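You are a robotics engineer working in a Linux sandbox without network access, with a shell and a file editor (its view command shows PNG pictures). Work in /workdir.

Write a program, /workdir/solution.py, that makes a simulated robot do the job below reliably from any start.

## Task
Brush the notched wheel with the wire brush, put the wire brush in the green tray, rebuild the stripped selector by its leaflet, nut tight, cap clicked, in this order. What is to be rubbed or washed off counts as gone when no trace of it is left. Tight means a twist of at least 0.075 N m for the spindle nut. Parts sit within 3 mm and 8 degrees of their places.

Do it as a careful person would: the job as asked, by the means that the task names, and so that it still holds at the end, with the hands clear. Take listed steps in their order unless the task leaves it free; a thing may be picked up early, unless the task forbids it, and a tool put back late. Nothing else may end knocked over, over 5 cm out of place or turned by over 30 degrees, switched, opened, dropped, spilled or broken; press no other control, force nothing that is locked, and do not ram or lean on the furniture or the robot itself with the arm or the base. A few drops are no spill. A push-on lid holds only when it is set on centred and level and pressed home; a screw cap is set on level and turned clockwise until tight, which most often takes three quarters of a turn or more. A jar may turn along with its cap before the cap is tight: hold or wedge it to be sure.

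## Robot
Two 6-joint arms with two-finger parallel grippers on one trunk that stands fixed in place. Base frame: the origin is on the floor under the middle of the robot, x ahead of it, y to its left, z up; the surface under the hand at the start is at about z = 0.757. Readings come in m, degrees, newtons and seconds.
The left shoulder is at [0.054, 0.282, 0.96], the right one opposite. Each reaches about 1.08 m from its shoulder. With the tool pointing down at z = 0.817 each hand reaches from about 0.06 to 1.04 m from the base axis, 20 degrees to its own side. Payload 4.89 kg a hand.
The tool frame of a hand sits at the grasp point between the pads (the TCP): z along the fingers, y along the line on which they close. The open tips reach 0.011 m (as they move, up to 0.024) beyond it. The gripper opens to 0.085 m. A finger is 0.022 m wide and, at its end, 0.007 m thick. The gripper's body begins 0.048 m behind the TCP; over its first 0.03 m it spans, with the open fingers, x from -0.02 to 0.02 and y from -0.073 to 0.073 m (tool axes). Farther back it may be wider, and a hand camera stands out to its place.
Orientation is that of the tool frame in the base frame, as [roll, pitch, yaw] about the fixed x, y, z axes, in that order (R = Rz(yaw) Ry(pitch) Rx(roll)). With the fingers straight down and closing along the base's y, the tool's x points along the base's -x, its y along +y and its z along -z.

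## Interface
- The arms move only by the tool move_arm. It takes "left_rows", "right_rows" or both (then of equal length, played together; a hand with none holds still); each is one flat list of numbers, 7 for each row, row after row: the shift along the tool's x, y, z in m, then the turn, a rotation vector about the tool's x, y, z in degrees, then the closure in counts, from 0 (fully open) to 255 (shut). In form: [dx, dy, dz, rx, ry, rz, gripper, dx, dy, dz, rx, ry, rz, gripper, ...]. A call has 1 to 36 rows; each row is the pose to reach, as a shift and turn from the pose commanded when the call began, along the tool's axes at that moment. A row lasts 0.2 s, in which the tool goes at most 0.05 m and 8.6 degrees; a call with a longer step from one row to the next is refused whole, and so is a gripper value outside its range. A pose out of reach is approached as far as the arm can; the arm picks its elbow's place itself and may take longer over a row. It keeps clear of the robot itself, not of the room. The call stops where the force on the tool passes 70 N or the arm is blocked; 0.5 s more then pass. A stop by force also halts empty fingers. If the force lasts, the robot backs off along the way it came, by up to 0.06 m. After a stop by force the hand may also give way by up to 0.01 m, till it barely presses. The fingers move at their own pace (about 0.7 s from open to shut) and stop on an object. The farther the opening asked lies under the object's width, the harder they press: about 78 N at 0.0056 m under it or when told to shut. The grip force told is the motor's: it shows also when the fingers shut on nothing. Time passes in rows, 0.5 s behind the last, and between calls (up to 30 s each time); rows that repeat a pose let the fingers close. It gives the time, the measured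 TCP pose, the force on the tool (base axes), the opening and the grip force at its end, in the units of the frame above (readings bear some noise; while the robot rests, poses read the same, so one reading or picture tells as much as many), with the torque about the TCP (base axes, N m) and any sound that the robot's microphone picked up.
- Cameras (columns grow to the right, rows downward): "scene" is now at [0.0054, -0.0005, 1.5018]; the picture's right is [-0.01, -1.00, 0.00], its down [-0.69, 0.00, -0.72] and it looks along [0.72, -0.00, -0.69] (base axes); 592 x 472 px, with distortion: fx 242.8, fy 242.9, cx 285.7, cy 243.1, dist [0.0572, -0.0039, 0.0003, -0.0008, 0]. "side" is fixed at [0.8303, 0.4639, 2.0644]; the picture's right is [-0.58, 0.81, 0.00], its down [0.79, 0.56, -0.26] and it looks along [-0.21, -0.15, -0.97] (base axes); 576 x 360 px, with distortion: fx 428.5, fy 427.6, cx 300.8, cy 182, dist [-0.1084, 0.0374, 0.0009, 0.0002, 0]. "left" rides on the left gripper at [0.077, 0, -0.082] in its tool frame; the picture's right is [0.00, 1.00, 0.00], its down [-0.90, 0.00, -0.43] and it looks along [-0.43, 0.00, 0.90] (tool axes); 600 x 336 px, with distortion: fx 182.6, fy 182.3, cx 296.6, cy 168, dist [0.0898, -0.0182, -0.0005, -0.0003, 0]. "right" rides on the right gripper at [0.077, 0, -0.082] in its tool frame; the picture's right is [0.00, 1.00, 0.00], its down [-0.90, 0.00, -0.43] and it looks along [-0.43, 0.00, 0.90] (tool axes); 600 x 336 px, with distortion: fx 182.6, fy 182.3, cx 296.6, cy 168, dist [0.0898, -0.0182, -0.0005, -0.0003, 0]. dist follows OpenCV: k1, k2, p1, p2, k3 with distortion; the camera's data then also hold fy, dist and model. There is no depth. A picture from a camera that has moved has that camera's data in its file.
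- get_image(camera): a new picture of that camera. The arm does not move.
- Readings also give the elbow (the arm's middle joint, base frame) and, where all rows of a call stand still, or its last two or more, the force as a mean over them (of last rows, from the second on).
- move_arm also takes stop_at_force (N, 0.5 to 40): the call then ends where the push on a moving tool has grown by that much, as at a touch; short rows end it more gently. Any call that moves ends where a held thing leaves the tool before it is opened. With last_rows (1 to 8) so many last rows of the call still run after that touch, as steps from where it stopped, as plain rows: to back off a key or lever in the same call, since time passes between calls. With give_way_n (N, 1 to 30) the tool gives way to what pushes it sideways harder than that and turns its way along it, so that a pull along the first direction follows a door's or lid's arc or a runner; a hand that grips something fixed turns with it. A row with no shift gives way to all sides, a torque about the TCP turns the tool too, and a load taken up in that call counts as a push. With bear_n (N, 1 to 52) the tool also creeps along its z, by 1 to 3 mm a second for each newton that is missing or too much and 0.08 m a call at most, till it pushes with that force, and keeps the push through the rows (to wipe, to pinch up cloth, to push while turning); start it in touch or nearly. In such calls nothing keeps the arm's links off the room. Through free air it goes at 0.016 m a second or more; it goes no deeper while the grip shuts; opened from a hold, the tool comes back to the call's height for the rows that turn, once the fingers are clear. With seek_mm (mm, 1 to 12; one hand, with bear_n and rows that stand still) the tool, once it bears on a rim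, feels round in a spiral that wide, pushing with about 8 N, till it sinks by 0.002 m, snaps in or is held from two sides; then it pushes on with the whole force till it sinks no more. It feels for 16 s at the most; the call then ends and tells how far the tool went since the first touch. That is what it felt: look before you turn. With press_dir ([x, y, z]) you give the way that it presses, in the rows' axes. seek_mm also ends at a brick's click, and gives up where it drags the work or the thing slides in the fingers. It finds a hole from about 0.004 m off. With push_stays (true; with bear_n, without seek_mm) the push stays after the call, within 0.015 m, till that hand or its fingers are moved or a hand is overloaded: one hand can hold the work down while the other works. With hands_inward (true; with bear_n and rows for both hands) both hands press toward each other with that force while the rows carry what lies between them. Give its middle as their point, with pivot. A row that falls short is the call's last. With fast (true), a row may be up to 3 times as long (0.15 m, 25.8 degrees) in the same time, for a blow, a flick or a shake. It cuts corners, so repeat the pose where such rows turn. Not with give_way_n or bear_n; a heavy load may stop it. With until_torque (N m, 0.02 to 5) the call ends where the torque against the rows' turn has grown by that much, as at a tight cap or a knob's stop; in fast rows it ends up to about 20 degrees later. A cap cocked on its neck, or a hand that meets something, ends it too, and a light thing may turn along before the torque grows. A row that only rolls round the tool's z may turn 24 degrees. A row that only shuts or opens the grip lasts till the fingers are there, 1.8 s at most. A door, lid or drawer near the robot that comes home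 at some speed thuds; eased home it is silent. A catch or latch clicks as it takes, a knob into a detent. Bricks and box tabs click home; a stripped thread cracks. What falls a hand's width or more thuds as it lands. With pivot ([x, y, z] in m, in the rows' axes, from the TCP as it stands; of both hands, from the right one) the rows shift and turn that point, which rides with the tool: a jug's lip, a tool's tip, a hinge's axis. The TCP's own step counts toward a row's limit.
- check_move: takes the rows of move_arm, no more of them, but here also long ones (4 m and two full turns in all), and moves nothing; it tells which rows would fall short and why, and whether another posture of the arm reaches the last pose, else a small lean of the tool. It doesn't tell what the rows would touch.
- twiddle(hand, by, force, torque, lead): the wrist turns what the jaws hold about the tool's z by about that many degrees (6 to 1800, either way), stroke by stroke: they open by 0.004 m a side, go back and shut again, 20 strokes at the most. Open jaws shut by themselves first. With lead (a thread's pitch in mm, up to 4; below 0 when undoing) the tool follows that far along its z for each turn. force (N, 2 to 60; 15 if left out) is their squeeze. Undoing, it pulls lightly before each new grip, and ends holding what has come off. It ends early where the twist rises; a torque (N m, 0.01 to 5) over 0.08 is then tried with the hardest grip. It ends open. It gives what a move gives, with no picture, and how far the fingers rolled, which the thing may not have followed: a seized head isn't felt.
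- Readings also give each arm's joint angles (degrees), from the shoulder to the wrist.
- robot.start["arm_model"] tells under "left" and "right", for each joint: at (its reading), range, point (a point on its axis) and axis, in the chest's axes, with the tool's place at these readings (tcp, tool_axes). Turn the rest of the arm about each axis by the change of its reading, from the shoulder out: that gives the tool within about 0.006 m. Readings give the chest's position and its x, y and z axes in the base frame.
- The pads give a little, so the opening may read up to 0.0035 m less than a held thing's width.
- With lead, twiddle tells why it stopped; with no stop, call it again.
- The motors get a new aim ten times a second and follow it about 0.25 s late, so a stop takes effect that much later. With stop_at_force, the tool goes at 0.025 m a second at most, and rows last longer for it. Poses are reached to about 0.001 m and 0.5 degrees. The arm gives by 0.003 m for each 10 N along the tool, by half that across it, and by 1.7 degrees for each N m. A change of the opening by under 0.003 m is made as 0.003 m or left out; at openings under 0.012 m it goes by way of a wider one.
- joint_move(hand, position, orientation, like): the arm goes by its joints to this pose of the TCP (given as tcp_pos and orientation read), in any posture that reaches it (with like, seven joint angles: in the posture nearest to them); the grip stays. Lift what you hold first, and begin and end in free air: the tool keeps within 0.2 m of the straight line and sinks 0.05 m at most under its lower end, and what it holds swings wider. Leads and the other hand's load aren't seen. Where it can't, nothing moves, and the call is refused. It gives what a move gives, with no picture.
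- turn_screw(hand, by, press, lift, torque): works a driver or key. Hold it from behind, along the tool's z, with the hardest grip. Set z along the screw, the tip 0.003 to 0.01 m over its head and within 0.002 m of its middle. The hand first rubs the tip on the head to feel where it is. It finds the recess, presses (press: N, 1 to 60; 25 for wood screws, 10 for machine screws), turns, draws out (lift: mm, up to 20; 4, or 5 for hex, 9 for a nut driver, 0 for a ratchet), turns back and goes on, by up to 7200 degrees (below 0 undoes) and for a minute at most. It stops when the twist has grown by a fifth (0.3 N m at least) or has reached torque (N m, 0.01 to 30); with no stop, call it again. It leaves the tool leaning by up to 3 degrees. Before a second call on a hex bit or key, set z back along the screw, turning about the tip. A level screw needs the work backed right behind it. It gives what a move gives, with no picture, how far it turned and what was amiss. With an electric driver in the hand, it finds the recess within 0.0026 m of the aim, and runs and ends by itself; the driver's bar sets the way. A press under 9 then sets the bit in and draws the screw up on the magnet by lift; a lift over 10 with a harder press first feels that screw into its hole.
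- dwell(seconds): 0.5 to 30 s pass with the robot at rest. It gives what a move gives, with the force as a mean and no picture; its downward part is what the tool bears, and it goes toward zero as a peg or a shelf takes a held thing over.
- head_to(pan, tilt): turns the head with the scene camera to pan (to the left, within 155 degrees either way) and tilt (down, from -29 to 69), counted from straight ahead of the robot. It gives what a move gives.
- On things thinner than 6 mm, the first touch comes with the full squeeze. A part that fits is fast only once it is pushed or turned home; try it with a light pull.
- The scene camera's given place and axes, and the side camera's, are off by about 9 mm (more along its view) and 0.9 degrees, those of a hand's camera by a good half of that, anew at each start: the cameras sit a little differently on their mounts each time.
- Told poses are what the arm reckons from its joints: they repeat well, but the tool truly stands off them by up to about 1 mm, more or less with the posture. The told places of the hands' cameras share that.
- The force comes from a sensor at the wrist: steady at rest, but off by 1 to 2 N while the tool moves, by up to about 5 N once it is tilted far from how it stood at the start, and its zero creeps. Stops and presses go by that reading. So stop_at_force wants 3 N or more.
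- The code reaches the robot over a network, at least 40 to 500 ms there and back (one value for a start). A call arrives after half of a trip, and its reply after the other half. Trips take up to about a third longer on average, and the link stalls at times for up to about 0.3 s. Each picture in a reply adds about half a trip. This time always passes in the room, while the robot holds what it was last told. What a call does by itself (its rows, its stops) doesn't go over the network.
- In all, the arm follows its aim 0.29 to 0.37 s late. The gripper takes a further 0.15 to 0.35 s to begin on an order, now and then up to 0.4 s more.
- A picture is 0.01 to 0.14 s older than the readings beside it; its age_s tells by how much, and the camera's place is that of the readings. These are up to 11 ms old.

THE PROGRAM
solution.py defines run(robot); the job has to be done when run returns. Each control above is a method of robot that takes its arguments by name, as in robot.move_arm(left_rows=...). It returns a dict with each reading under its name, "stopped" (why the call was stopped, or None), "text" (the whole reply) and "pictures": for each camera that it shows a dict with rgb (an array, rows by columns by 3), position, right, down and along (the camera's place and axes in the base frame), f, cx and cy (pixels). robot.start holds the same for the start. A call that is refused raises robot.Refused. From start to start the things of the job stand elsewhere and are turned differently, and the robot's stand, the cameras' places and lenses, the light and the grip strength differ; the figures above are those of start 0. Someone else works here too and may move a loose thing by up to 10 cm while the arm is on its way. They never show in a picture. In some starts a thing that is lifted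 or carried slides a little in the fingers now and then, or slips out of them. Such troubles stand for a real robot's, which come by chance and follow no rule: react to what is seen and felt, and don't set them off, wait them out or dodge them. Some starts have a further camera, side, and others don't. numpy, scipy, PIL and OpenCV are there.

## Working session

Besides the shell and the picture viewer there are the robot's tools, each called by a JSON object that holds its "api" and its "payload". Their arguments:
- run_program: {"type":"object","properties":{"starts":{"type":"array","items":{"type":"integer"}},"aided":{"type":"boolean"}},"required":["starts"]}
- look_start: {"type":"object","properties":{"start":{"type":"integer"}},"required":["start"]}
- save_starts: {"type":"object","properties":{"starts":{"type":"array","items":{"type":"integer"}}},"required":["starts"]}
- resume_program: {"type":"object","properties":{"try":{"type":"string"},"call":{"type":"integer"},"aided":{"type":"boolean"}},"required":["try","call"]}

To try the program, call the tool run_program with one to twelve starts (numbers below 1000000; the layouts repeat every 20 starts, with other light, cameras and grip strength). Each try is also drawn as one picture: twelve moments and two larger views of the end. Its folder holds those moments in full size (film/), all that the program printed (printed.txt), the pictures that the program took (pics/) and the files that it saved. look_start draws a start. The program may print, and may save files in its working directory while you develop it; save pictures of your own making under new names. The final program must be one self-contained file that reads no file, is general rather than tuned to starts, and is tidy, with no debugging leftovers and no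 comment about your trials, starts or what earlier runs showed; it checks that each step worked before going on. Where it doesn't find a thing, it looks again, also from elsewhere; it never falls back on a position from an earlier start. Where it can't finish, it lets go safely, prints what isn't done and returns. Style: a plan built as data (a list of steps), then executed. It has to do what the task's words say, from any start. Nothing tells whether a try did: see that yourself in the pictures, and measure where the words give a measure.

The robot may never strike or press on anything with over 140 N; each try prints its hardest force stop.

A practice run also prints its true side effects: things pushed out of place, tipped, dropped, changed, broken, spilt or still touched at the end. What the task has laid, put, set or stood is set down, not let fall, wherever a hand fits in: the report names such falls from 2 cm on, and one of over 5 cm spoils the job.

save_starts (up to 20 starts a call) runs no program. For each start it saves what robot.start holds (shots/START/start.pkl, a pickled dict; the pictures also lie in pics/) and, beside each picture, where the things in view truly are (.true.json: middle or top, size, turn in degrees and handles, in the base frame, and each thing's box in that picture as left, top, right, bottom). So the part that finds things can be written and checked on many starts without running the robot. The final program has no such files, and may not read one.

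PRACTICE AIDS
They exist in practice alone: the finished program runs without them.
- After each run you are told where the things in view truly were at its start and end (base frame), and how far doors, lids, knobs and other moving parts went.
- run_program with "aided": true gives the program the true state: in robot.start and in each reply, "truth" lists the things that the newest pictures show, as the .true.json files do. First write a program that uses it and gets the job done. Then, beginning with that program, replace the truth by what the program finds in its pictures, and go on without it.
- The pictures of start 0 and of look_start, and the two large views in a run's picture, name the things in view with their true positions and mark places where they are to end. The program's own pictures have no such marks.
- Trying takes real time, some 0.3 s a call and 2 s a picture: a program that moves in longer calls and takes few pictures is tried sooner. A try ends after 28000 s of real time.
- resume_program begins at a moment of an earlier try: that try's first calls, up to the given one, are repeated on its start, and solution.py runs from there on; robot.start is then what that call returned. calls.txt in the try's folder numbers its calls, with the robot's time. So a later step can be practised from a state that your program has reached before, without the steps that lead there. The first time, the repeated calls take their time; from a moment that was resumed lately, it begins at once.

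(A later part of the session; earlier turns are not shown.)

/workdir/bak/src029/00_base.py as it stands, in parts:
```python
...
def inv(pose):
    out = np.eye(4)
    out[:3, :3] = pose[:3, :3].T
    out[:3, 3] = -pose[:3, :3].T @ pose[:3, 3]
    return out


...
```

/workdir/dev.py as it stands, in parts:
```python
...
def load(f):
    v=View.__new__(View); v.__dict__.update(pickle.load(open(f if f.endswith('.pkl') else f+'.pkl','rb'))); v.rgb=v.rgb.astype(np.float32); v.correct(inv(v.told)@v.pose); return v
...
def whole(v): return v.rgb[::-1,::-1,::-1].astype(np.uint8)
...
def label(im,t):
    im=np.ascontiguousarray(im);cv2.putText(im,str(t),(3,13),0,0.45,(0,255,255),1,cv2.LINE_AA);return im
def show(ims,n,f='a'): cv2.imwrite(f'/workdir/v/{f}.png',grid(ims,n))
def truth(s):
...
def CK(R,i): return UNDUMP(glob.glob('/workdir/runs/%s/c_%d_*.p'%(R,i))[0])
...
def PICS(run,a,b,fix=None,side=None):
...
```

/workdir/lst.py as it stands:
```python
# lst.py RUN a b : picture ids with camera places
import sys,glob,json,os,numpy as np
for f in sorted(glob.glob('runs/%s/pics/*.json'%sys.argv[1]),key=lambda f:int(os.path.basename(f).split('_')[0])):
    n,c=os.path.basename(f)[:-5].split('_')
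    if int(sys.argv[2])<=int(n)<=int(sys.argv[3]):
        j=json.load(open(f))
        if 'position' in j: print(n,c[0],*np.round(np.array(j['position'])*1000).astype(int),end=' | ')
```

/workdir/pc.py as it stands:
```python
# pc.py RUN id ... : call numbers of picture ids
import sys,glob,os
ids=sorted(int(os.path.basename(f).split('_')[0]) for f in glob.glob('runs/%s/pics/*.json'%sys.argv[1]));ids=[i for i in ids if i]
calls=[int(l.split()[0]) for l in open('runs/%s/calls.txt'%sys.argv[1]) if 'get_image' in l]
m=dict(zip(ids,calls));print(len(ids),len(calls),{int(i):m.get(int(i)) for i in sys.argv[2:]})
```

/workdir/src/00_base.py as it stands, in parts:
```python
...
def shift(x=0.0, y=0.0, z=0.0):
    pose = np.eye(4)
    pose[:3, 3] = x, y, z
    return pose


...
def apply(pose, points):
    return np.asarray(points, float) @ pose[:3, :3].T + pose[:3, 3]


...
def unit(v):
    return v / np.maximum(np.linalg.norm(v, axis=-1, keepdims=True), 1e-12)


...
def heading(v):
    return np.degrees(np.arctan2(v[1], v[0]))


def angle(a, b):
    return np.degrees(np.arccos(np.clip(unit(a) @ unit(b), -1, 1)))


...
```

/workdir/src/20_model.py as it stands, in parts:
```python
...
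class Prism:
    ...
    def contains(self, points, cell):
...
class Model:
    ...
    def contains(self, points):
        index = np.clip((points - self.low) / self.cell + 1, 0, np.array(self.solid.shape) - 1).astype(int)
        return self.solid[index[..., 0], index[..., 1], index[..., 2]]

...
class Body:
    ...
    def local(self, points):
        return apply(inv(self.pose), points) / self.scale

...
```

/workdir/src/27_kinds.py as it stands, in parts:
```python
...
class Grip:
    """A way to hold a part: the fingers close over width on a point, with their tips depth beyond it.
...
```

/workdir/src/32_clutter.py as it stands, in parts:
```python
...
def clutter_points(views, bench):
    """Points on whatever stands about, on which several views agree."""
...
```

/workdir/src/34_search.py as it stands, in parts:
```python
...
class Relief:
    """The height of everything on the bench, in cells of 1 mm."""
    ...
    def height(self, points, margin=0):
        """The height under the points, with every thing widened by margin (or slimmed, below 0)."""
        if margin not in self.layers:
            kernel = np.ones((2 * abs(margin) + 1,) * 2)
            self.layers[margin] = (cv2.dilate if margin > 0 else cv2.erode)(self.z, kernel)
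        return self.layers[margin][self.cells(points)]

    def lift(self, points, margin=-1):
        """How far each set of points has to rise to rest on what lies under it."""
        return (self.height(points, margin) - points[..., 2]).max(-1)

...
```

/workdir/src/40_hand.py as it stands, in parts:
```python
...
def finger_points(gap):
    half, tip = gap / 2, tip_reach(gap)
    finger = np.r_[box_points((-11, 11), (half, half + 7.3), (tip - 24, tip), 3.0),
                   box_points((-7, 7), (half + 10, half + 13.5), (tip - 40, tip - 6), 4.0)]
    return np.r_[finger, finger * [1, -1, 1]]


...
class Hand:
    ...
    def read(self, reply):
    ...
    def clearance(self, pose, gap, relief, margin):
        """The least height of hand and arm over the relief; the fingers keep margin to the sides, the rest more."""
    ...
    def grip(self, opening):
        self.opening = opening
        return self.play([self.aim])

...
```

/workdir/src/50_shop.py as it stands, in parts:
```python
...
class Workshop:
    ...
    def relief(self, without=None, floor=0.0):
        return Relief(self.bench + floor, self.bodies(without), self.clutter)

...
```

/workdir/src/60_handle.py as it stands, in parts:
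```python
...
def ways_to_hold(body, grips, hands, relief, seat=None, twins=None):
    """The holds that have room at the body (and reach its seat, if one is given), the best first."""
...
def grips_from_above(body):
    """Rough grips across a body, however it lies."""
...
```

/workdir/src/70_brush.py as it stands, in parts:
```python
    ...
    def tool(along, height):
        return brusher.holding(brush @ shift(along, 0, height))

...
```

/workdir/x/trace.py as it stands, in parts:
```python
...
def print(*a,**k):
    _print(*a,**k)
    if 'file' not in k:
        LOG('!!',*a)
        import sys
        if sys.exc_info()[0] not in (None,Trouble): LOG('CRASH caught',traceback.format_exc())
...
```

View /workdir/v/a.png

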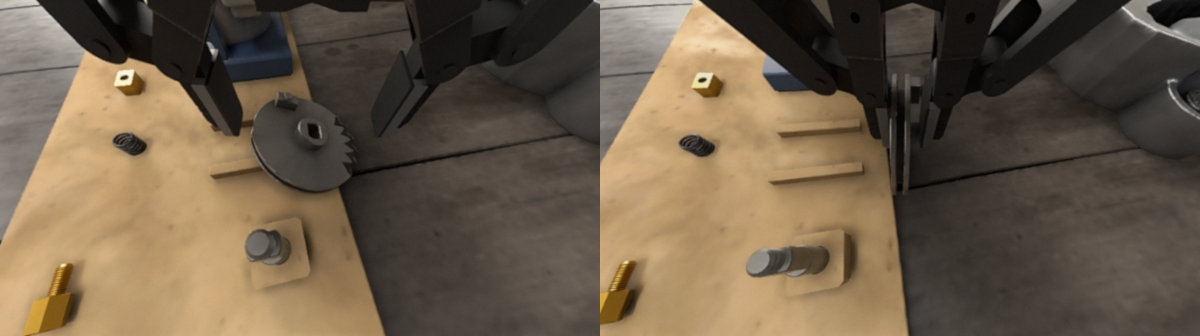

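```bash
cd /workdir && sed -n '1,127p' src/27_kinds.py; sed -n '160,183p' src/27_kinds.py; cat src/25_parts.py; grep -n "pick\|plan_move" runs/031_start10/log.txt | head; grep -n "pick\|plan_move" runs/*_start70/log.txt | head -3
```

```text
def turns(axis, degrees):
    return [turn(axis, d) for d in degrees]


def combined(*choices):
    return [np.linalg.multi_dot([np.eye(4), *poses]) for poses in itertools.product(*choices)]


def is_brass(tint):
    return tint[..., 1] > 0.55


def is_steel(tint):
    return tint[..., 1] < 0.22


def is_black(tint):
    return (tint[..., 1] < 0.15) & (tint[..., 0] < 0.1)


def is_dark(tint):
    return (tint[..., 1] < 0.22) & (tint[..., 0] < -0.15)


def is_wood(tint):
    return (tint[..., 0] > 0.05) & (tint[..., 1] > 0.17) & (np.abs(tint[..., 2]) < 0.12)


def is_blue(tint):
    return tint[..., 1] < -0.3


def is_green(tint):
    return tint[..., 2] > 0.22


UPRIGHT = [np.eye(4)]
TILTS = UPRIGHT + [turn(turn(Z, a)[:3, 0], tilt) for tilt in (8, 16, 24) for a in range(0, 360, 30 if tilt > 8 else 60)]
ROLLS = turns(Y, (0, 90, 180, 270))
SHUFFLES = [shift(x, y) for x, y in disc(2, sides=4)]
ALONG_LEVER = [turn(Z, -7)]


def spins(step, span=360):
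    return turns(Z, range(0, span, step))


def either_way_up(height):
    return [np.eye(4), shift(0, 0, height) @ turn(X, 180)]


class Grip:
    """A way to hold a part: the fingers close over width on a point, with their tips depth beyond it.

    yaw and roll turn the line on which they close, and lean swings the tool about that line;
    ahead shifts the pads toward the hand's camera. A rough grip may be eased to keep off the ground.
    """

    def __init__(self, point, yaw, width, lean=0.0, depth=3.5, ahead=0.0, cost=0.0, roll=0.0, rough=False):
        self.point, self.width, self.depth, self.ahead, self.cost, self.rough = point, width, depth, ahead, cost, rough
        self.attitude = turn(Z, yaw) @ turn(X, roll) @ turn(Y, -lean) @ DOWN

    def tool(self, body):
        reach = self.depth * body.scale - tip_reach(self.width * body.scale)
        return body.frame(*self.point) @ self.attitude @ shift(self.ahead, 0, reach)

    def eased(self, body):
        """Tool poses for this grip, with their costs: as it is, shallower, and closing level."""
        tool, point = self.tool(body), body.world(self.point)
        yield self.cost, tool
        if self.rough:
            yield self.cost + 10, raised(tool, 2)
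            slope = 90 - angle(tool[:3, 1], Z)
            if 2 < abs(slope) < 21:
                level = shift(*point) @ turn(unit(np.cross(Z, tool[:3, 1])), slope) @ shift(*-point) @ tool
                yield self.cost + abs(slope), level
                yield self.cost + abs(slope) + 10, raised(level, 2)


def all_round(point, yaw, width, cost=0.0):
    """The rough grips from every side that close on one point."""
    return [Grip(point, yaw + half_turn, width, lean, 3.0, ahead, cost + abs(ahead) / 2, rough=True)
            for half_turn in (0, 180) for lean in range(0, 360, 10) for ahead in (0, -7.5, 7.5)]


class Part(Model):
    """A loose part.

    colour: a test that its pixels pass; head: the middle of its most compact feature;
    lies: the orientations in which it is looked for; twins: the motions that leave it unchanged;
    rests: how it is to be set down, then the ways between; carries: grips with which to move it there;
    passes: pairs of grips for handing it over; near_misses: the motions after which it looks much the same.
    """

    def __init__(self, name, prisms, colour, head, lies, carries, twins=UPRIGHT, rests=UPRIGHT, passes=(),
                 near_misses=SHUFFLES, **sampling):
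        super().__init__(prisms, **sampling)
        self.name, self.colour, self.head, self.lies = name, colour, np.array(head), np.array(lies)
        self.carries, self.twins, self.rests, self.passes, self.near_misses = carries, twins, rests, passes, near_misses


KEY, KEY_HOLE = keyed(5.9, 4.1), keyed(6.4, 4.3)
ON_END_OR_SIDE = UPRIGHT + combined(spins(15, 180), [FRONT])

HOUSING = Part(
    "housing",
    [Prism(slab(-61.3, 61.3, -41, 44.2, 1.5), 0, 20.2, 1),
     Prism([(-27, -21), (28, -21), (33.2, -12), (36, 0), (34.4, 13), (28.2, 25), (15, 35.4), (0, 38.1), (-46, 34.3),
            (-55, 30), (-58, 21)], 55.5, 62.5, 1, [disc(6.6)]),
     Prism(disc(3.5, *POST), 58, 90, 1),
     Prism(slab(1.6, 39, 55.2, 78, 2), 45.5, 62, 1.5, [disc(3.1, *socket[1:]) for socket in SOCKETS], SIDE),
     Prism([(59.3, 38), (57.5, 46), (55, 48), (31, 62), (-31, 62), (-55, 48), (-57.5, 46), (-59.3, 38), (-55, 32.4),
            (-31, 22), (31, 22), (55, 32.4)], 16, 22.7, 1, [slab(-35.5, 35.5, 24, 53.3, 3)], FRONT),
     Prism(slab(-14.2, 14.2, -31, -21), 10, 23.8, 0.3),
     Prism(np.r_[disc(35)[:17], [(-35, -15), (35, -15)]], 22, 56, edges=False),
     Prism(slab(-58, 58, -15, -10), 10, 48, edges=False)],
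    is_steel, (0, 0, 50), turns(Z, range(-150, -29, 2)), [], spacing=2.0, cell=0.6)
BRUSH = Part(
    "wire brush",
    [Prism([(-123, 1), (-90, 4.5), (-60, 10.5), (-30, 16), (0, 20), (30, 17.7), (123, 17.5), (123, 27), (30, 27),
            (0, 26), (-30, 25.3), (-60, 24), (-90, 17.8), (-123, 11.5)], -8.7, 8.7, 2.5, pose=FRONT),
     Prism(slab(32, 114, -7.5, 7.5), 0, 22)],
    is_dark, (0, 0, 23), turns(X, (0, 86, -86)) + [turn(X, 180) @ turn(Y, 1.2)],
    [Grip((x, 0, 22), yaw, width, lean, depth, cost=cost + abs(x) / 4, roll=roll)
     for roll, width, depth, last, cost in ((0, 18, 9, 100, 0), (180, 18, 3, 0, 0),
                                            (15, 18.8, 9, 60, 25), (-15, 18.8, 9, 60, 25))
     for x in range(-40, last + 1, 20) for yaw in (0, 180) for lean in range(-45, 46, 15)],
ADJUSTER = Part(
    "cable adjuster",
    [Prism(disc(6.35, sides=6), 0, 14, 0.3, pose=LYING @ turn(Z, 90)), Prism(disc(2.85), -14, 2, 1.5, pose=LYING)],
    is_brass, (6, 0, 0), spins(10) + combined(spins(20, 60), [LYING]),
    all_round((7, 0, 0), 0, 12.7),
    twins=turns(X, range(0, 360, 60)))
SHOE = Part(
    "brass shoe", [Prism(slab(-9, 9, -6, 6, 1.9), 0, 10, 0.2, [disc(3.1)])],
    is_brass, (0, 0, 5), combined(spins(10, 180), [np.eye(4), FRONT, LYING]),
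    all_round((0, 0, 5), 0, 12) + all_round((0, 0, 5), 90, 18) + all_round((4, 0, 5), 0, 12),
    twins=combined(spins(180), either_way_up(10)))
NUT = Part(
    "spindle nut", [Prism(disc(7.45, sides=6), 0, 9, 0.5, [disc(4.2)])],
    is_steel, (0, 0, 5), spins(12, 60) + ON_END_OR_SIDE[1:],
    all_round((0, 0, 4.5), 0, 12.9) + all_round((0, 0, 4.5), 90, 14.9, 10),
    twins=combined(spins(60), either_way_up(9)))
CAP = Part(
    "pivot cap", [Prism(disc(6.95), 0, 10, 1.4)],
    is_black, (0, 0, 5), ON_END_OR_SIDE, all_round((0, 0, 5), 0, 13.9), twins=spins(15), rests=UPRIGHT + [LYING])
SPRING = Part(
    "lever spring", [Prism(disc(6.4), 0.2, 12.8, 1, [disc(5.4)])],
    is_black, (0, 0, 7), ON_END_OR_SIDE, all_round((0, 0, 6.5), 0, 12.8), twins=combined(spins(15), either_way_up(13)))
KIT = WHEEL, ARM, SPINDLE, LEVER, ADJUSTER, ADJUSTER, SHOE, NUT, CAP, SPRING

# ---------------------------------------------------------------- the parts, at their nominal size
# Each is drawn as it sits in the selector: x to the right, y to the back, z up.

FRONT, SIDE, LYING = turn(X, 90), turn(Z, 90) @ turn(X, 90), turn(Y, 90)
POST, PIN, ROLLER = (-43.7, 26.5), (0, -48.2), (3.2, -26)
SOCKETS = (62, 31.3, 70.5), (62, 9.4, 70.5)
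BOARD_SPAN = (-300, 320), (-144.5, 55.5)
SPINDLE_STAND = (210, 10)
NOTCHES = (-35.6, -17.8, 0, 17.8, 35.6)


def toothed_rim():
    teeth = [(180 + 8.9 * k, 38.5 if k % 2 else 35.5) for k in range(-5, 6)]
    round_part = [(a, 38.5) for a in np.linspace(-135.5, 135.5, 46)[1:-1]]
    return np.array([turn(Z, a)[:2, 0] * radius for a, radius in teeth + round_part])


BOARD = Model([
    Prism(slab(*BOARD_SPAN[0], *BOARD_SPAN[1]), -9, 0, 0.5),
    Prism(slab(196, 224, -4, 24), 0, 18.4, bores=[disc(9.5, *SPINDLE_STAND)], edges=False),
    Prism(slab(103, 110, -34, 38), 0, 8, edges=False), Prism(slab(150.5, 157.5, -34, 38), 0, 8, edges=False),
    Prism(disc(6.5, -240, 11), 0, 9.5, edges=False), Prism(disc(3, -240, 11), 0, 18, edges=False),
    Prism(disc(4.3, -110, -100), 0, 8, edges=False)], 6.0, 1.0)
TRAY = Model([Prism(slab(-150, 150, -40, 40, 6), 0, 14, 0.5, [slab(-146, 146, -36, 36, 3)]),
              Prism(slab(-148, 148, -38, 38), 0, 4, edges=False)], 5.0, 1.0)


19:[217|451|c164]  plan_move to wheel L1.62 [  86.6 -227.5   13.3] y-131 t22 tool tilt 0
20:[217|451|c164]  pick right w 75.26352648533786 ah 0 open 81 cost 115 tilt 0
28:[246|505|c175]  pick right w 18 ah 0.0 open 25 cost 24 tilt 0
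32:[261|529|c176]  pick left w 22 ah 0.0 open 29 cost 31 tilt 0
64:[361|759|c182]  pick right w 12 ah 0.0 open 20 cost 42 tilt 0
87:[400|817|c186]  plan_move to spindle L1.80 [ -52.9 -227.1   23. ] y180 t0 tool tilt 0
88:[400|817|c186]  pick right w 12 ah 0 open 20 cost 20 tilt 0
103:[431|868|c188]  pick left w 8.2 ah 0.0 open 16 cost 38 tilt 0
131:[476|943|c192]  pick left w 22 ah 0.0 open 29 cost 49 tilt 0
170:[519|1009|c196]  pick left w 12.9 ah 0.0 open 20 cost 42 tilt 0
19:[212|437|c158]  plan_move to wheel L1.95 [  85.1 -228.8   13.5] y-131 t22 tool tilt 0
20:[212|437|c158]  pick right w 75.26287182065785 ah 0 open 81 cost 115 tilt 0
28:[243|505|c170]  pick right w 18 ah 0.0 open 25 cost 23 tilt 0
```

```bash
cd /workdir && cat > t2.py <<'E'
exec(open('dev.py').read())
shop=CK('031_start10',2)
body=next(b for b in shop.loose if b.model is WHEEL);relief=shop.relief(without=body)
print(body.pose, body.scale)
for yaw in range(-180,180,15):
  for lean in (-30,-15,0,15,30):
    g=Grip((0,0,15),yaw,22,lean);tool=g.tool(body);w=22*body.scale
    fr=[relief.lift(apply(tool,finger_points(round(w+8))),3)]
    own=WHEEL.contains(body.local(apply(tool,finger_points(round(w+8))))).sum()
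    cl=[[round(min(h.clearance(tool@shift(0,0,-b),w+8,relief,3) for b in (0,8,25)),0)] for h in shop.hands]
    if max(cl)[0]>-999: print(yaw,lean,'tilt %.0f'%angle(tool[:3,2],-Z),'slope %.0f'%(90-angle(tool[:3,1],Z)),np.round(fr),own,np.array(cl).ravel())
print(len(ways_to_hold(body,WHEEL.carries,shop.hands,relief)))
for h in ways_to_hold(body,list(grips_from_above(body)),shop.hands,relief,twins=UPRIGHT)[:40:3]: print(h.hand.name,'%.0f %.1f'%(h.cost,h.grip.width),heading(h.tool[:3,1]),h.grip.ahead)
E
python3 t2.py; sed -n 1,40p src/00_base.py | grep -n "tip_reach" ; grep -n "def tip_reach" -A5 src/*.py
```

```text
[[ -0.91  -0.16   0.37 831.03]
 [  0.17  -0.99  -0.02 -69.15]
 [  0.37   0.04   0.93 782.21]
 [  0.     0.     0.     1.  ]] 0.9677919631381583
-180 15 tilt 7 slope -3 [-10.] 18 [-inf  10.]
-180 30 tilt 9 slope -3 [-8.] 36 [8. 8.]
-165 15 tilt 7 slope 3 [-9.] 18 [-inf   9.]
-165 30 tilt 9 slope 3 [-7.] 36 [7. 7.]
-150 15 tilt 10 slope 8 [-13.] 16 [-inf  13.]
-150 30 tilt 13 slope 8 [-12.] 33 [-inf  12.]
-135 15 tilt 14 slope 13 [-12.] 17 [-inf  12.]
-135 30 tilt 18 slope 13 [-10.] 33 [-inf  10.]
-120 15 tilt 17 slope 17 [-10.] 16 [-inf  10.]
-120 30 tilt 24 slope 17 [-8.] 32 [-inf   8.]
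-105 15 tilt 21 slope 20 [-9.] 16 [-inf   9.]
-105 30 tilt 29 slope 20 [-6.] 32 [-inf   6.]
-90 30 tilt 34 slope 22 [-6.] 32 [-inf   6.]
-75 30 tilt 39 slope 22 [-6.] 32 [-inf   6.]
-60 -30 tilt 29 slope 20 [-6.] 32 [  1. -inf]
-45 -30 tilt 23 slope 17 [-8.] 32 [  3. -inf]
-30 -30 tilt 18 slope 13 [-10.] 32 [10. 10.]
-15 -30 tilt 12 slope 8 [-10.] 32 [-inf  10.]
-15 -15 tilt 10 slope 8 [-11.] 16 [-inf  11.]
0 -30 tilt 9 slope 3 [-8.] 36 [8. 8.]
0 -15 tilt 7 slope 3 [-10.] 18 [-inf  10.]
15 -30 tilt 9 slope -3 [-7.] 36 [  7. -inf]
45 -30 tilt 18 slope -13 [-10.] 33 [-inf  10.]
45 -15 tilt 14 slope -13 [-12.] 17 [-inf  12.]
60 -30 tilt 24 slope -17 [-8.] 32 [-inf   8.]
60 -15 tilt 17 slope -17 [-10.] 16 [-inf  10.]
75 -30 tilt 29 slope -20 [-6.] 32 [-inf   6.]
75 -15 tilt 21 slope -20 [-9.] 16 [-inf   9.]
90 -30 tilt 34 slope -22 [-6.] 32 [-inf   6.]
105 -30 tilt 39 slope -22 [-6.] 32 [-inf   6.]
120 30 tilt 29 slope -20 [-6.] 32 [ -5. -inf]
135 30 tilt 23 slope -17 [-8.] 32 [  0. -inf]
150 30 tilt 18 slope -13 [-10.] 32 [10. 10.]
165 15 tilt 10 slope -8 [-11.] 16 [-inf  11.]
165 30 tilt 12 slope -8 [-10.] 32 [10. 10.]
0
right 115 75.8 135.0 0
right 115 75.3 149.99999999999997 0
right 116 74.1 180.0 0
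right 118 75.7 30.000000000000018 0
right 118 74.9 14.999999999999977 0
right 118 74.1 -1.0177540347189554e-14 0
right 118 75.8 135.0 7.5
right 119 75.0 149.99999999999997 -7.5
right 119 74.4 165.00000000000003 7.5
right 119 74.4 165.00000000000003 -7.5
right 120 75.7 -150.0 0
right 120 74.1 180.0 7.5
left 120 75.7 30.000000000000018 7.5
left 120 74.9 14.999999999999977 7.5
src/10_view.py:7:def tip_reach(gap):
src/10_view.py-8-    """How far the finger tips stand beyond the TCP at this opening."""
src/10_view.py-9-    return np.sqrt(57.15 ** 2 - (gap / 2 - 5.5) ** 2) - 32.6
src/10_view.py-10-
src/10_view.py-11-
src/10_view.py-12-def corners(xs, ys, zs):
```

```bash
cd /workdir && python3 lst.py 049_start413 50 120; cat runs/049_start413/printed.txt;  python3 pc.py 049_start413 $(seq 60 100); sed -n '54,84p' runs/049_start413/calls.txt | tr '\n' ';'
```

```text
055 l 396 36 927 | 057 l 321 85 927 | 060 l 397 96 911 | 062 l 378 37 1017 | 065 l 393 -22 911 | 067 l 417 36 927 | 071 l 433 329 953 | 073 l 431 220 954 | 076 l 428 109 953 | 078 l 733 77 1039 | 080 l 734 168 1039 | 083 l 737 257 1039 | 085 l 739 348 1039 | 087 l 587 321 992 | 089 l 585 202 994 | 092 l 583 80 994 | 096 r 424 -1 950 | 098 r 423 -112 953 | 100 r 420 -220 953 | 102 r 417 -331 952 | 105 r 459 -466 1038 | 107 r 610 -428 1038 | 109 r 721 -372 1038 | 111 r 724 -283 1037 | 114 r 726 -192 1038 | 116 r 727 -103 1038 | 118 r 730 -13 1037 | 120 r 578 -39 993 | find the parts: the left hand was held up
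slide in the shift arm: the shift arm slipped from the fingers
put on the detent lever: the detent lever slipped from the fingers
put on the brass shoe: the brass shoe slipped from the fingers
All steps are done.
388 388 {60: 49, 61: None, 62: 51, 63: None, 64: None, 65: 53, 66: None, 67: 55, 68: None, 69: None, 70: None, 71: 58, 72: None, 73: 60, 74: None, 75: None, 76: 62, 77: None, 78: 64, 79: None, 80: 66, 81: None, 82: None, 83: 68, 84: None, 85: 70, 86: None, 87: 72, 88: None, 89: 74, 90: None, 91: None, 92: 76, 93: None, 94: None, 95: None, 96: 79, 97: None, 98: 81, 99: None, 100: 83}
54 97.8 s move_arm;55 97.9 s get_image;56 102.6 s move_arm;57 105.6 s move_arm;58 105.8 s get_image;59 107.5 s move_arm;60 107.6 s get_image;61 109.3 s move_arm;62 109.5 s get_image;63 112.4 s move_arm;64 112.5 s get_image;65 114.2 s move_arm;66 114.3 s get_image;67 116.1 s move_arm;68 116.2 s get_image;69 117.9 s move_arm;70 118.0 s get_image;71 120.1 s move_arm;72 120.3 s get_image;73 122.2 s move_arm;74 122.3 s get_image;75 124.0 s move_arm;76 124.2 s get_image;77 128.1 s move_arm;78 132.1 s move_arm;79 132.3 s get_image;80 134.0 s move_arm;81 134.1 s get_image;82 135.8 s move_arm;83 135.9 s get_image;84 137.7 s move_arm;
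```

{"api": "resume_program", "payload": {"try": "049_start413", "call": 56}}

```text
start 413: the program ran to its end; ended at 104 s after 4 calls; force stops 0; side effects: none; picture: runs/051_start413/film.png
truly, at the start (base frame, m): wire brush middle [0.793, -0.252, 0.784], turned 71.0 degrees; notched wheel middle [0.605, -0.071, 0.794], turned 84.0 degrees; green tray top [0.573, -0.441, 0.773], turned -75.0 degrees; shift arm middle [0.572, -0.19, 0.787], turned 111.0 degrees; selector spindle middle [0.627, -0.15, 0.809], turned -91.0 degrees; lever spring middle [0.543, -0.003, 0.784], turned 97.0 degrees; detent lever middle [0.469, 0.176, 0.775], turned -32.0 degrees; brass shoe middle [0.572, 0.156, 0.783], turned 15.0 degrees; cable adjuster middle [0.523, -0.143, 0.783], turned -1.0 degrees; cable adjuster middle [0.521, -0.205, 0.783], turned -1.0 degrees; spindle nut middle [0.606, 0.168, 0.783], turned -83.0 degrees; black pivot cap middle [0.52, 0.222, 0.783], turned -140.0 degrees; green tray middle [0.573, -0.441, 0.776], turned -75.0 degrees; selector housing middle [0.623, 0.049, 0.821], turned -91.0 degrees; selector parts board middle [0.579, 0.041, 0.783], turned -91.0 degrees; rubber clog middle [0.846, -0.581, 0.803], turned -96.0 degrees
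truly, at the end (base frame, m): wire brush middle [0.793, -0.252, 0.784], turned 71.0 degrees; notched wheel middle [0.605, -0.071, 0.794], turned 84.0 degrees; green tray top [0.573, -0.441, 0.773], turned -75.0 degrees; shift arm middle [0.572, -0.19, 0.787], turned 111.0 degrees; selector spindle middle [0.627, -0.15, 0.809], turned -91.0 degrees; lever spring middle [0.543, -0.003, 0.784], turned 97.0 degrees; detent lever middle [0.469, 0.176, 0.775], turned -32.0 degrees; brass shoe middle [0.572, 0.156, 0.783], turned 15.0 degrees; cable adjuster middle [0.523, -0.143, 0.783], turned -1.0 degrees; cable adjuster middle [0.521, -0.205, 0.783], turned -1.0 degrees; spindle nut middle [0.606, 0.168, 0.783], turned -83.0 degrees; selector parts board middle [0.579, 0.041, 0.783], turned -91.0 degrees; selector housing middle [0.623, 0.049, 0.821], turned -91.0 degrees; piston middle [0.473, -0.667, 0.799], turned -61.0 degrees; green tray middle [0.573, -0.441, 0.776], turned -75.0 degrees; stator plate middle [0.456, -0.752, 0.779], turned -81.0 degrees
truly, parts that move: roller lever turns from 0 (shut) to 18 (open) degrees: 0.1 at the start, 0.1 to 0.1 on the way, 0.1 at the end; selector wheel turns from -36 (shut) to 36 (open) degrees: 0 at the start, 0 to 0 on the way, 0 at the end
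left [0.4367, 0.0716, 0.8713] [179.8, -21.9, -121.5] [-0.2, 0.7, -0.5] [-0.13, -0.02, 0.01] 0.085
right [0.4702, -0.52, 1.1462] [179.8, -0.2, 179.9] [-0.2, -0.1, -0.2] [0.03, -0.05, 0.0] 0.085
None
```

```bash
cd /workdir && python3 lst.py 049_start413 257 345; python3 pc.py 049_start413 $(seq 257 290) | sed 's/[0-9]*: None, //g'
```

```text
257 r 376 -184 906 | 262 l 433 328 954 | 264 l 431 220 953 | 266 l 428 110 954 | 269 l 732 78 1040 | 271 l 734 168 1038 | 273 l 737 257 1038 | 275 l 738 348 1039 | 277 l 589 321 994 | 279 l 585 203 994 | 281 l 583 81 994 | 284 r 424 -1 952 | 286 r 422 -111 953 | 289 r 419 -220 953 | 291 r 418 -332 953 | 293 r 458 -466 1038 | 295 r 610 -430 1037 | 297 r 721 -373 1038 | 299 r 723 -283 1037 | 301 r 725 -192 1038 | 303 r 727 -104 1037 | 305 r 730 -13 1039 | 307 r 579 -40 993 | 309 r 576 -160 993 | 311 r 573 -280 992 | 314 r 763 -417 976 | 316 r 940 -379 977 | 318 r 931 -223 978 | 320 r 809 -262 978 | 323 r 566 -97 896 | 326 r 468 -132 895 | 328 r 469 -236 896 | 330 r 550 -189 905 | 334 r 475 -149 883 | 336 r 438 -223 871 | 338 r 497 -281 883 | 340 r 517 -208 913 | 343 r 665 12 896 | 345 r 562 40 898 | 388 388 {257: 226, 262: 231, 264: 233, 266: 235, 269: 237, 271: 239, 273: 241, 275: 243, 277: 245, 279: 247, 281: 249, 284: 252, 286: 254, 289: 256, 290: None}
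```

{"api": "resume_program", "payload": {"try": "049_start413", "call": 229}}

```text
start 413: the program ran to its end; ended at 456 s after 4 calls; force stops 1, the hardest at 72 N; side effects: none; picture: runs/052_start413/film.png
truly, at the start (base frame, m): wire brush middle [0.793, -0.252, 0.784], turned 71.0 degrees; notched wheel middle [0.605, -0.071, 0.794], turned 84.0 degrees; green tray top [0.573, -0.441, 0.773], turned -75.0 degrees; shift arm middle [0.572, -0.19, 0.787], turned 111.0 degrees; selector spindle middle [0.627, -0.15, 0.809], turned -91.0 degrees; lever spring middle [0.543, -0.003, 0.784], turned 97.0 degrees; detent lever middle [0.469, 0.176, 0.775], turned -32.0 degrees; brass shoe middle [0.572, 0.156, 0.783], turned 15.0 degrees; cable adjuster middle [0.523, -0.143, 0.783], turned -1.0 degrees; cable adjuster middle [0.521, -0.205, 0.783], turned -1.0 degrees; spindle nut middle [0.606, 0.168, 0.783], turned -83.0 degrees; black pivot cap middle [0.52, 0.222, 0.783], turned -140.0 degrees; green tray middle [0.573, -0.441, 0.776], turned -75.0 degrees; selector housing middle [0.623, 0.049, 0.821], turned -91.0 degrees; selector parts board middle [0.579, 0.041, 0.783], turned -91.0 degrees; rubber clog middle [0.846, -0.581, 0.803], turned -96.0 degrees
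truly, at the end (base frame, m): wire brush middle [0.793, -0.252, 0.784], turned 71.0 degrees; notched wheel middle [0.605, -0.071, 0.794], turned 84.0 degrees; green tray top [0.573, -0.441, 0.773], turned -75.0 degrees; shift arm middle [0.572, -0.19, 0.787], turned 111.0 degrees; selector spindle middle [0.627, -0.15, 0.809], turned -91.0 degrees; lever spring middle [0.55, 0.057, 0.784], turned 97.0 degrees; detent lever middle [0.469, 0.176, 0.775], turned -32.0 degrees; brass shoe middle [0.572, 0.156, 0.783], turned 15.0 degrees; cable adjuster middle [0.523, -0.143, 0.783], turned -1.0 degrees; cable adjuster middle [0.521, -0.205, 0.783], turned -1.0 degrees; spindle nut middle [0.606, 0.168, 0.783], turned -83.0 degrees; roller lever middle [0.856, 0.304, 0.826], turned to 0.1 degrees (shut 0.0, open 18.0); selector wheel middle [0.852, 0.255, 0.819], turned to 0.0 degrees (shut -36.0, open 36.0); gear selector leaflet middle [0.639, 0.66, 0.904], turned -104.0 degrees; gear selector middle [0.857, 0.257, 0.8], turned -71.0 degrees; piston middle [0.473, -0.667, 0.799], turned -61.0 degrees
truly, parts that move: roller lever turns from 0 (shut) to 18 (open) degrees: 0.1 at the start, 0.1 to 0.1 on the way, 0.1 at the end; selector wheel turns from -36 (shut) to 36 (open) degrees: 0 at the start, 0 to 0 on the way, 0 at the end
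left [0.7112, 0.4227, 1.0465] [174.7, 20.1, -177.1] [0.0, -0.9, -0.1] [0.07, -0.04, 0.02] 0.0862
right [0.4707, -0.5206, 1.1594] [179.8, -0.1, 179.8] [0.1, 0.2, -0.3] [-0.05, -0.05, 0.01] 0.085
stopped in row 9 (left hand): the force on the tool passed its limit at 72 N (the readings are from after the stop); the commanded pose is now the measured one
```

```bash
cd /workdir && sed -n '224,232p' runs/049_start413/calls.txt | tr '\n' ';'; ls runs/052_start413/pics | tail -8
```

```text
224 444.4 s get_image;225 446.1 s move_arm;226 446.3 s get_image;227 448.8 s move_arm;228 452.2 s move_arm;229 454.8 s move_arm;230 457.9 s move_arm;231 458.1 s get_image;232 460.0 s move_arm;263_right.json
263_right.png
264_left.json
264_left.png
265_scene.json
265_scene.png
266_side.json
266_side.png
```

```bash
cd /workdir && cat > t1.py <<'E'
exec(open('dev.py').read())
v=PICS('052_start413',1,9999,side='left')[-1]
show([whole(v),cv2.imread('runs/052_start413/pics/265_scene.png')[30:366]],2)
E
python3 t1.py; cat src/32_clutter.py
```

```text
# ---------------------------------------------------------------- mapping the clutter

def depth_points(view, others):
    """A point in space for every second pixel (NaN where unsure), by sweeping through depths."""
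    def grey(v):
        return blur(np.log(v.rgb.mean(2) + 20), 1.0)

    def mean(image):
        return cv2.blur(image, (5, 5))

    pixels = np.stack(np.meshgrid(*[np.arange(0, n, 2) for n in view.free.shape[::-1]]), -1)
    rays = unit(view.local_rays(pixels) @ view.pose[:3, :3].T)
    here = sample(grey(view), pixels) - 4
    spread = mean(here ** 2) - mean(here) ** 2
    greys = [grey(other) - 4 for other in others]
    nearness = np.linspace(1 / 800, 1 / 130, 90)
    coarse = cv2.resize(rays, None, fx=0.25, fy=0.25, interpolation=cv2.INTER_AREA)

    def match(near, other, image):
        there = cv2.resize(other.project(view.eye + coarse / near).astype(np.float32), here.shape[::-1])
        warped = sample(image, there)
        both = mean(here * warped) - mean(here) * mean(warped)
        return other.sees(there) * (2 * both) / (spread + mean(warped ** 2) - mean(warped) ** 2 + 1e-4)

    fits = np.array([np.sort([match(near, *pair) for pair in zip(others, greys)], 0)[-2:].mean(0) for near in nearness])
    best = fits.argmax(0).astype(np.int8)
    rival = fits.max(0, initial=0, where=np.abs(np.arange(len(fits), dtype=np.int8)[:, None, None] - best) > 4)
    sure = (fits.max(0) > 0.7) & (1 - fits.max(0) < 0.7 * (1 - rival)) & view.sees(pixels)
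    return np.where(sure[..., None], view.eye + rays / nearness[best][..., None], np.nan)


def clutter_points(views, bench):
    """Points on whatever stands about, on which several views agree."""
    if len(views) < 3:
        return np.zeros((0, 3))
    clouds = []
    for view in views:
        others = sorted((v for v in views if length(v.eye - view.eye) > 40), key=lambda v: length(v.eye - view.eye))
        clouds.append(depth_points(view, others[:4]).astype(np.float32))
    points = np.vstack([cloud[cloud[..., 2] > bench + 6 + (length(cloud - view.eye) / 140) ** 2]
                        for view, cloud in zip(views, clouds)])
    agree, deny = 0, 0
    for view, cloud in zip(views, clouds):
        pixels, distance = view.project(points), length(points - view.eye)
        shown = sample(cloud, pixels / 2, cv2.INTER_NEAREST)
        beyond = np.where(view.sees(pixels), length(shown - view.eye) / distance, 0)
        agree += np.abs(beyond - 1) < 0.025
        deny += beyond > 1.12
    return points[(agree >= 3) & (deny < agree - 1)]
```

View /workdir/v/a.png

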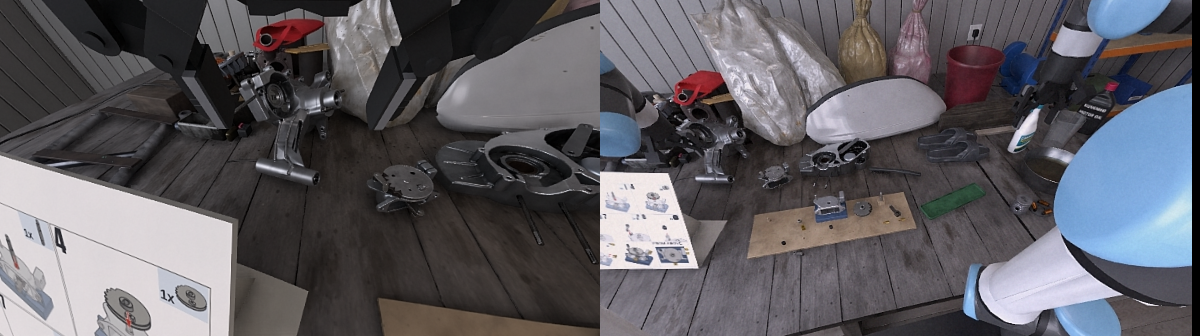

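```bash
cd /workdir && ls -d runs/*/c_2_* | sed 's/runs\///; s/\/.*//' | tr '\n' ' '; cat > t3.py <<'E'
exec(open('dev.py').read())
for s in (13,0,5):
    t=truth(s).get('leaflet');print({k:v for k,v in t.items() if k!='c'})
shop=CK('031_start13',2)
vs=PICS('049_start413',1,126)
hi=[v for v in vs if v.eye[2]>1150 and v.hand.name=='left'];lo=[v for v in vs if v.id>70]
c=np.vstack([clutter_points(hi,shop.bench+60),clutter_points(lo[:10],shop.bench)])
n=KDTree(c).query_ball_point(c,15,return_length=True)
np.save('/tmp/c413.npy',c)
for cc in (c,c[n>9],shop.clutter):
  R=Relief(0,(),cc)
  print([int(R.height(np.array([[x,y,0] for x in range(560,760,4)]),8).max()) for y in range(400,760,20)])
E
python3 t3.py
```

```text
020_start0 020_start5 025_start10 025_start16 025_start17 025_start19 025_start3 025_start8 026_start0 026_start1 026_start16 026_start19 026_start3 027_start0 027_start1 027_start16 027_start19 027_start3 030_start2 030_start4 030_start5 030_start6 030_start7 030_start9 031_start10 031_start11 031_start12 031_start13 031_start14 031_start8 032_start34 032_start35 032_start36 032_start37 032_start38 032_start39 033_start34 034_start34 035_start40 035_start41 035_start43 035_start48 035_start54 035_start56 036_start40 037_start60 037_start62 037_start63 037_start65 037_start66 037_start67 038_start69 038_start70 038_start71 038_start72 038_start73 038_start83 Traceback (most recent call last):
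  File "/workdir/t3.py", line 3, in <module>
    t=truth(s).get('leaflet');print({k:v for k,v in t.items() if k!='c'})
                                                    ^^^^^^^
AttributeError: 'NoneType' object has no attribute 'items'
```

```bash
cd /workdir && cat > t3.py <<'E'
exec(open('dev.py').read())
for s in range(20):
    for f in glob.glob(f'/workdir/shots/{s}/pics/*.true.json'):
        ts=[t for t in json.load(open(f))['things'] if 'leaflet' in t['name']]
        if ts: print(s,{k:v for k,v in ts[0].items() if k in('centre','size','yaw','tilt','top')});break
shop=CK('031_start13',2)
vs=PICS('049_start413',1,126)
hi=[v for v in vs if v.eye[2]>1150 and v.hand.name=='left'];lo=[v for v in vs if v.id>70]
c=np.vstack([clutter_points(hi,shop.bench+60),clutter_points(lo[:10],shop.bench)])
n=KDTree(c).query_ball_point(c,15,return_length=True)
np.save('/tmp/c413.npy',c)
for cc in (c,c[n>9],shop.clutter):
  R=Relief(0,(),cc)
  print([int(R.height(np.array([[x,y,0] for x in range(560,760,4)]),8).max()) for y in range(400,760,20)])
E
python3 t3.py
```

```text
[0, 0, 1020, 1018, 1008, 998, 998, 999, 996, 986, 983, 977, 958, 936, 936, 886, 878, 0]
[0, 0, 1020, 1018, 1008, 998, 998, 989, 983, 986, 983, 977, 958, 936, 936, 886, 878, 0]
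[0, 0, 1040, 1042, 1042, 1038, 986, 983, 955, 977, 973, 971, 963, 959, 937, 922, 873, 861]
```

```bash
cd /workdir && cat > lay.py <<'E'
LAY={0:'037_start60',1:'035_start41',2:'037_start62',3:'038_start83',4:'030_start4',5:'037_start65',6:'037_start66',7:'037_start67',8:'035_start48',9:'038_start69',10:'038_start70',11:'038_start71',12:'038_start72',13:'038_start73',14:'035_start54',15:'032_start35',16:'035_start56',17:'032_start37',18:'032_start38',19:'032_start39'}
E
cat > t3.py <<'E'
exec(open('dev.py').read());exec(open('lay.py').read())
ims=[]
for s,r in LAY.items():
    shop=CK(r,2);p=apply(inv(shop.board.pose),shop.clutter);p[:,2]+=9
    im=np.zeros((175,225,3),np.uint8)
    p=p[np.argsort(p[:,2])]
    col=cv2.applyColorMap(np.clip(p[:,2]/330*255,0,255).astype(np.uint8)[:,None],cv2.COLORMAP_JET)[:,0]
    u=((p[:,0]+850)/4).astype(int);v=((450-p[:,1])/4).astype(int);k=(u>=0)&(u<225)&(v>=0)&(v<175)
    im[v[k],u[k]]=col[k]
    cv2.rectangle(im,(int((850-300*shop.scale)/4),int((450-55)/4)),(300,int((450+144)/4)),(255,255,255),1)
    for b in shop.loose:
        q=apply(inv(shop.board.pose),b.middle);cv2.circle(im,(int((q[0]+850)/4),int((450-q[1])/4)),2,(255,0,255),-1)
    m=(p[:,0]<-300)&(p[:,1]<170)&(p[:,2]>170)
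    ims.append(label(im,'%d s%.2f top %d'%(s,shop.scale,np.percentile(p[m,2],99.5) if m.any() else 0)))
show(ims,5)
E
python3 t3.py
```

```text
(no output)
```

View /workdir/v/a.png

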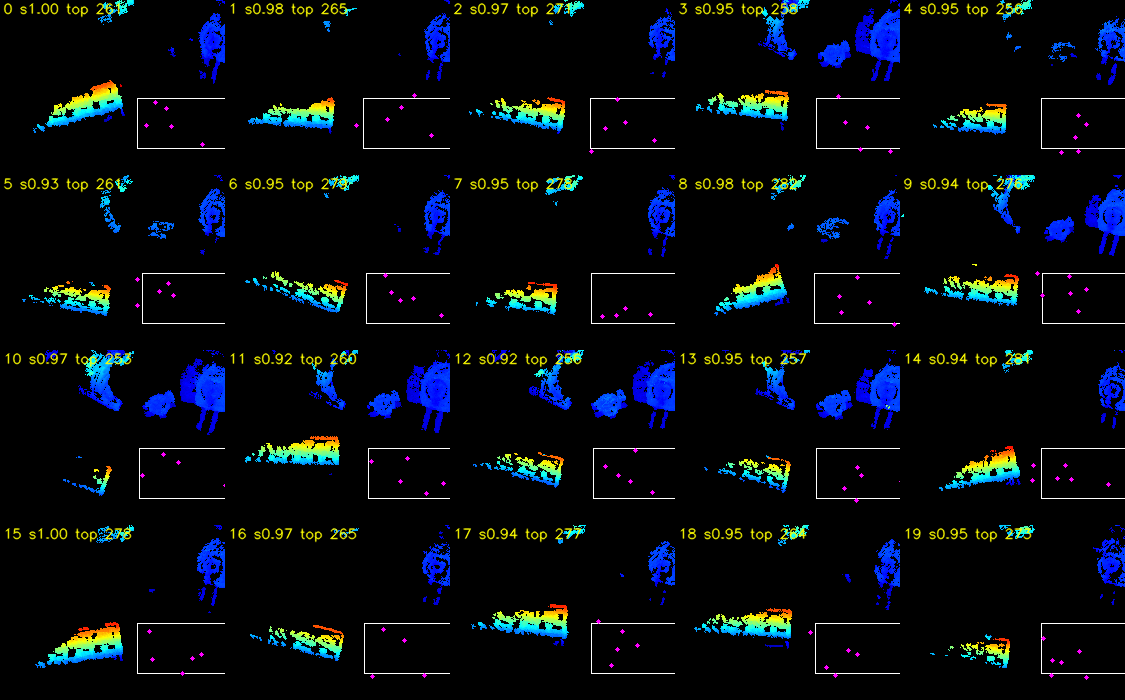

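```bash
cd /workdir && head -c 300 solution.py && cat src/00_base.py | sed -n 1,91p; cat > t3.py <<'E'
exec(open('dev.py').read());exec(open('lay.py').read())
for s,r in LAY.items():
    shop=CK(r,2);p=apply(inv(shop.board.pose),shop.clutter);p[:,2]+=9
    p=p[(p[:,0]<-300)&(p[:,1]<150)&(p[:,2]>50)]
    n0=len(p)
    for tol in (40,20,10,6):
        A=np.c_[p[:,0]+400,p[:,2],np.ones(len(p))];c=np.linalg.lstsq(A,p[:,1],rcond=None)[0];p=p[np.abs(A@c-p[:,1])<tol]
    d=unit(np.array([1,c[0],0]));u=p@d
    print(s,n0,len(p),'yaw %.0f lean %.0f'%(np.degrees(np.arctan(c[0])),np.degrees(np.arctan(c[1]*d[0]))),np.percentile(u,[0.2,99.5,100]).round(),np.percentile(p[:,2],[99.5,100]).round())
E
python3 t3.py
```

```text
def run(robot):
    s=robot.start
    for h in ('left','right'): print(h,s[h+'_tcp_pos'],s[h+'_orientation'],s[h+'_wrist_force'],s[h+'_torque'],s[h+'_finger_gap'])
    print(s.get('stopped'))
    for c in ('right','left','scene'): robot.get_image(camera=c)
    try: robot.get_image(camera='side')
   """Brush the notched wheel, put the brush in the tray and rebuild the gear selector.

Lengths are in mm and angles in degrees; poses are 4 x 4 matrices in the base frame.
The hand cameras are calibrated on the bench's grain, parts are found by fitting edge
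models to several pictures, and PLAN (at the end of the file) lists the steps of the job.
"""
import itertools
from collections import namedtuple
from functools import cache, cached_property

import cv2
import numpy as np
from numpy.linalg import inv
from scipy import ndimage
from scipy.spatial import KDTree
from scipy.spatial.transform import Rotation

# ---------------------------------------------------------------- geometry

X, Y, Z = np.eye(3)
DOWN = np.diag([-1.0, 1.0, -1.0, 1.0])


def shift(x=0.0, y=0.0, z=0.0):
    pose = np.eye(4)
    pose[:3, 3] = x, y, z
    return pose


def turn(axis, degrees=1.0):
    pose = np.eye(4)
    pose[:3, :3] = cv2.Rodrigues(np.radians(np.asarray(axis, float) * degrees))[0]
    return pose


def apply(pose, points):
    return np.asarray(points, float) @ pose[:3, :3].T + pose[:3, 3]


def rotvec(pose):
    return Rotation.from_matrix(pose[:3, :3]).as_rotvec(degrees=True)


def nudge(step):
    """The pose of a small step: three shifts, then three turns."""
    return shift(*step[:3]) @ turn(step[3:6])


def raised(pose, height):
    return shift(0, 0, height) @ pose


def scaled(pose, scale):
    return shift(*pose[:3, 3] * (scale - 1)) @ pose


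def unit(v):
    return v / np.maximum(np.linalg.norm(v, axis=-1, keepdims=True), 1e-12)


def length(v):
    return np.linalg.norm(v, axis=-1)


def wrap(degrees, period=360.0):
    return (degrees + period / 2) % period - period / 2


def heading(v):
    return np.degrees(np.arctan2(v[1], v[0]))


def angle(a, b):
    return np.degrees(np.arccos(np.clip(unit(a) @ unit(b), -1, 1)))


def robust_solve(residuals, x, scales, steps):
    """Gauss-Newton with Cauchy weights; residuals(x) gives (data rows, prior terms)."""
    x = np.array(x, float)
    for scale in scales:
        data, prior = residuals(x)
        weight = (1 + (data ** 2).sum(1, keepdims=True) / scale ** 2) ** -0.5
        base = np.r_[(data * weight).ravel(), prior]
        columns = []
        for step in np.diag(steps):
            data, prior = residuals(x + step)
            columns.append(np.r_[(data * weight).ravel(), prior] - base)
        x -= np.linalg.lstsq(np.array(columns).T, base, rcond=None)[0] * steps
    return x


0 15824 13281 yaw 17 lean 29 [-683. -340. -335.] [260. 264.]
1 10988 9778 yaw -2 lean 30 [-743. -417. -414.] [263. 268.]
2 8955 8223 yaw -9 lean 30 [-734. -389. -385.] [271. 274.]
3 8931 8004 yaw -6 lean 30 [-756. -402. -397.] [258. 260.]
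4 7660 7230 yaw -2 lean 30 [-708. -427. -425.] [255. 259.]
5 7263 6990 yaw -9 lean 30 [-736. -402. -393.] [261. 264.]
6 5321 4955 yaw -17 lean 30 [-735. -348. -346.] [278. 281.]
7 7919 7101 yaw -5 lean 30 [-694. -421. -418.] [277. 282.]
8 11932 10374 yaw 16 lean 30 [-686. -400. -393.] [276. 287.]
9 8411 7807 yaw -7 lean 30 [-739. -378. -372.] [276. 280.]
10 2333 2120 yaw -18 lean 30 [-538. -376. -375.] [253. 255.]
11 11098 9750 yaw -1 lean 30 [-762. -397. -394.] [260. 263.]
12 5369 5124 yaw -13 lean 30 [-719. -388. -383.] [256. 259.]
13 3959 3656 yaw -13 lean 30 [-702. -374. -372.] [257. 259.]
14 13850 12726 yaw 11 lean 30 [-690. -378. -373.] [281. 285.]
15 17117 15631 yaw 10 lean 30 [-698. -364. -361.] [277. 281.]
16 5819 5348 yaw -14 lean 30 [-722. -365. -362.] [265. 267.]
17 10738 9534 yaw -4 lean 30 [-737. -387. -380.] [277. 280.]
18 10022 8947 yaw -4 lean 29 [-753. -391. -386.] [264. 267.]
19 3905 3606 yaw -8 lean 30 [-704. -403. -400.] [274. 276.]
```

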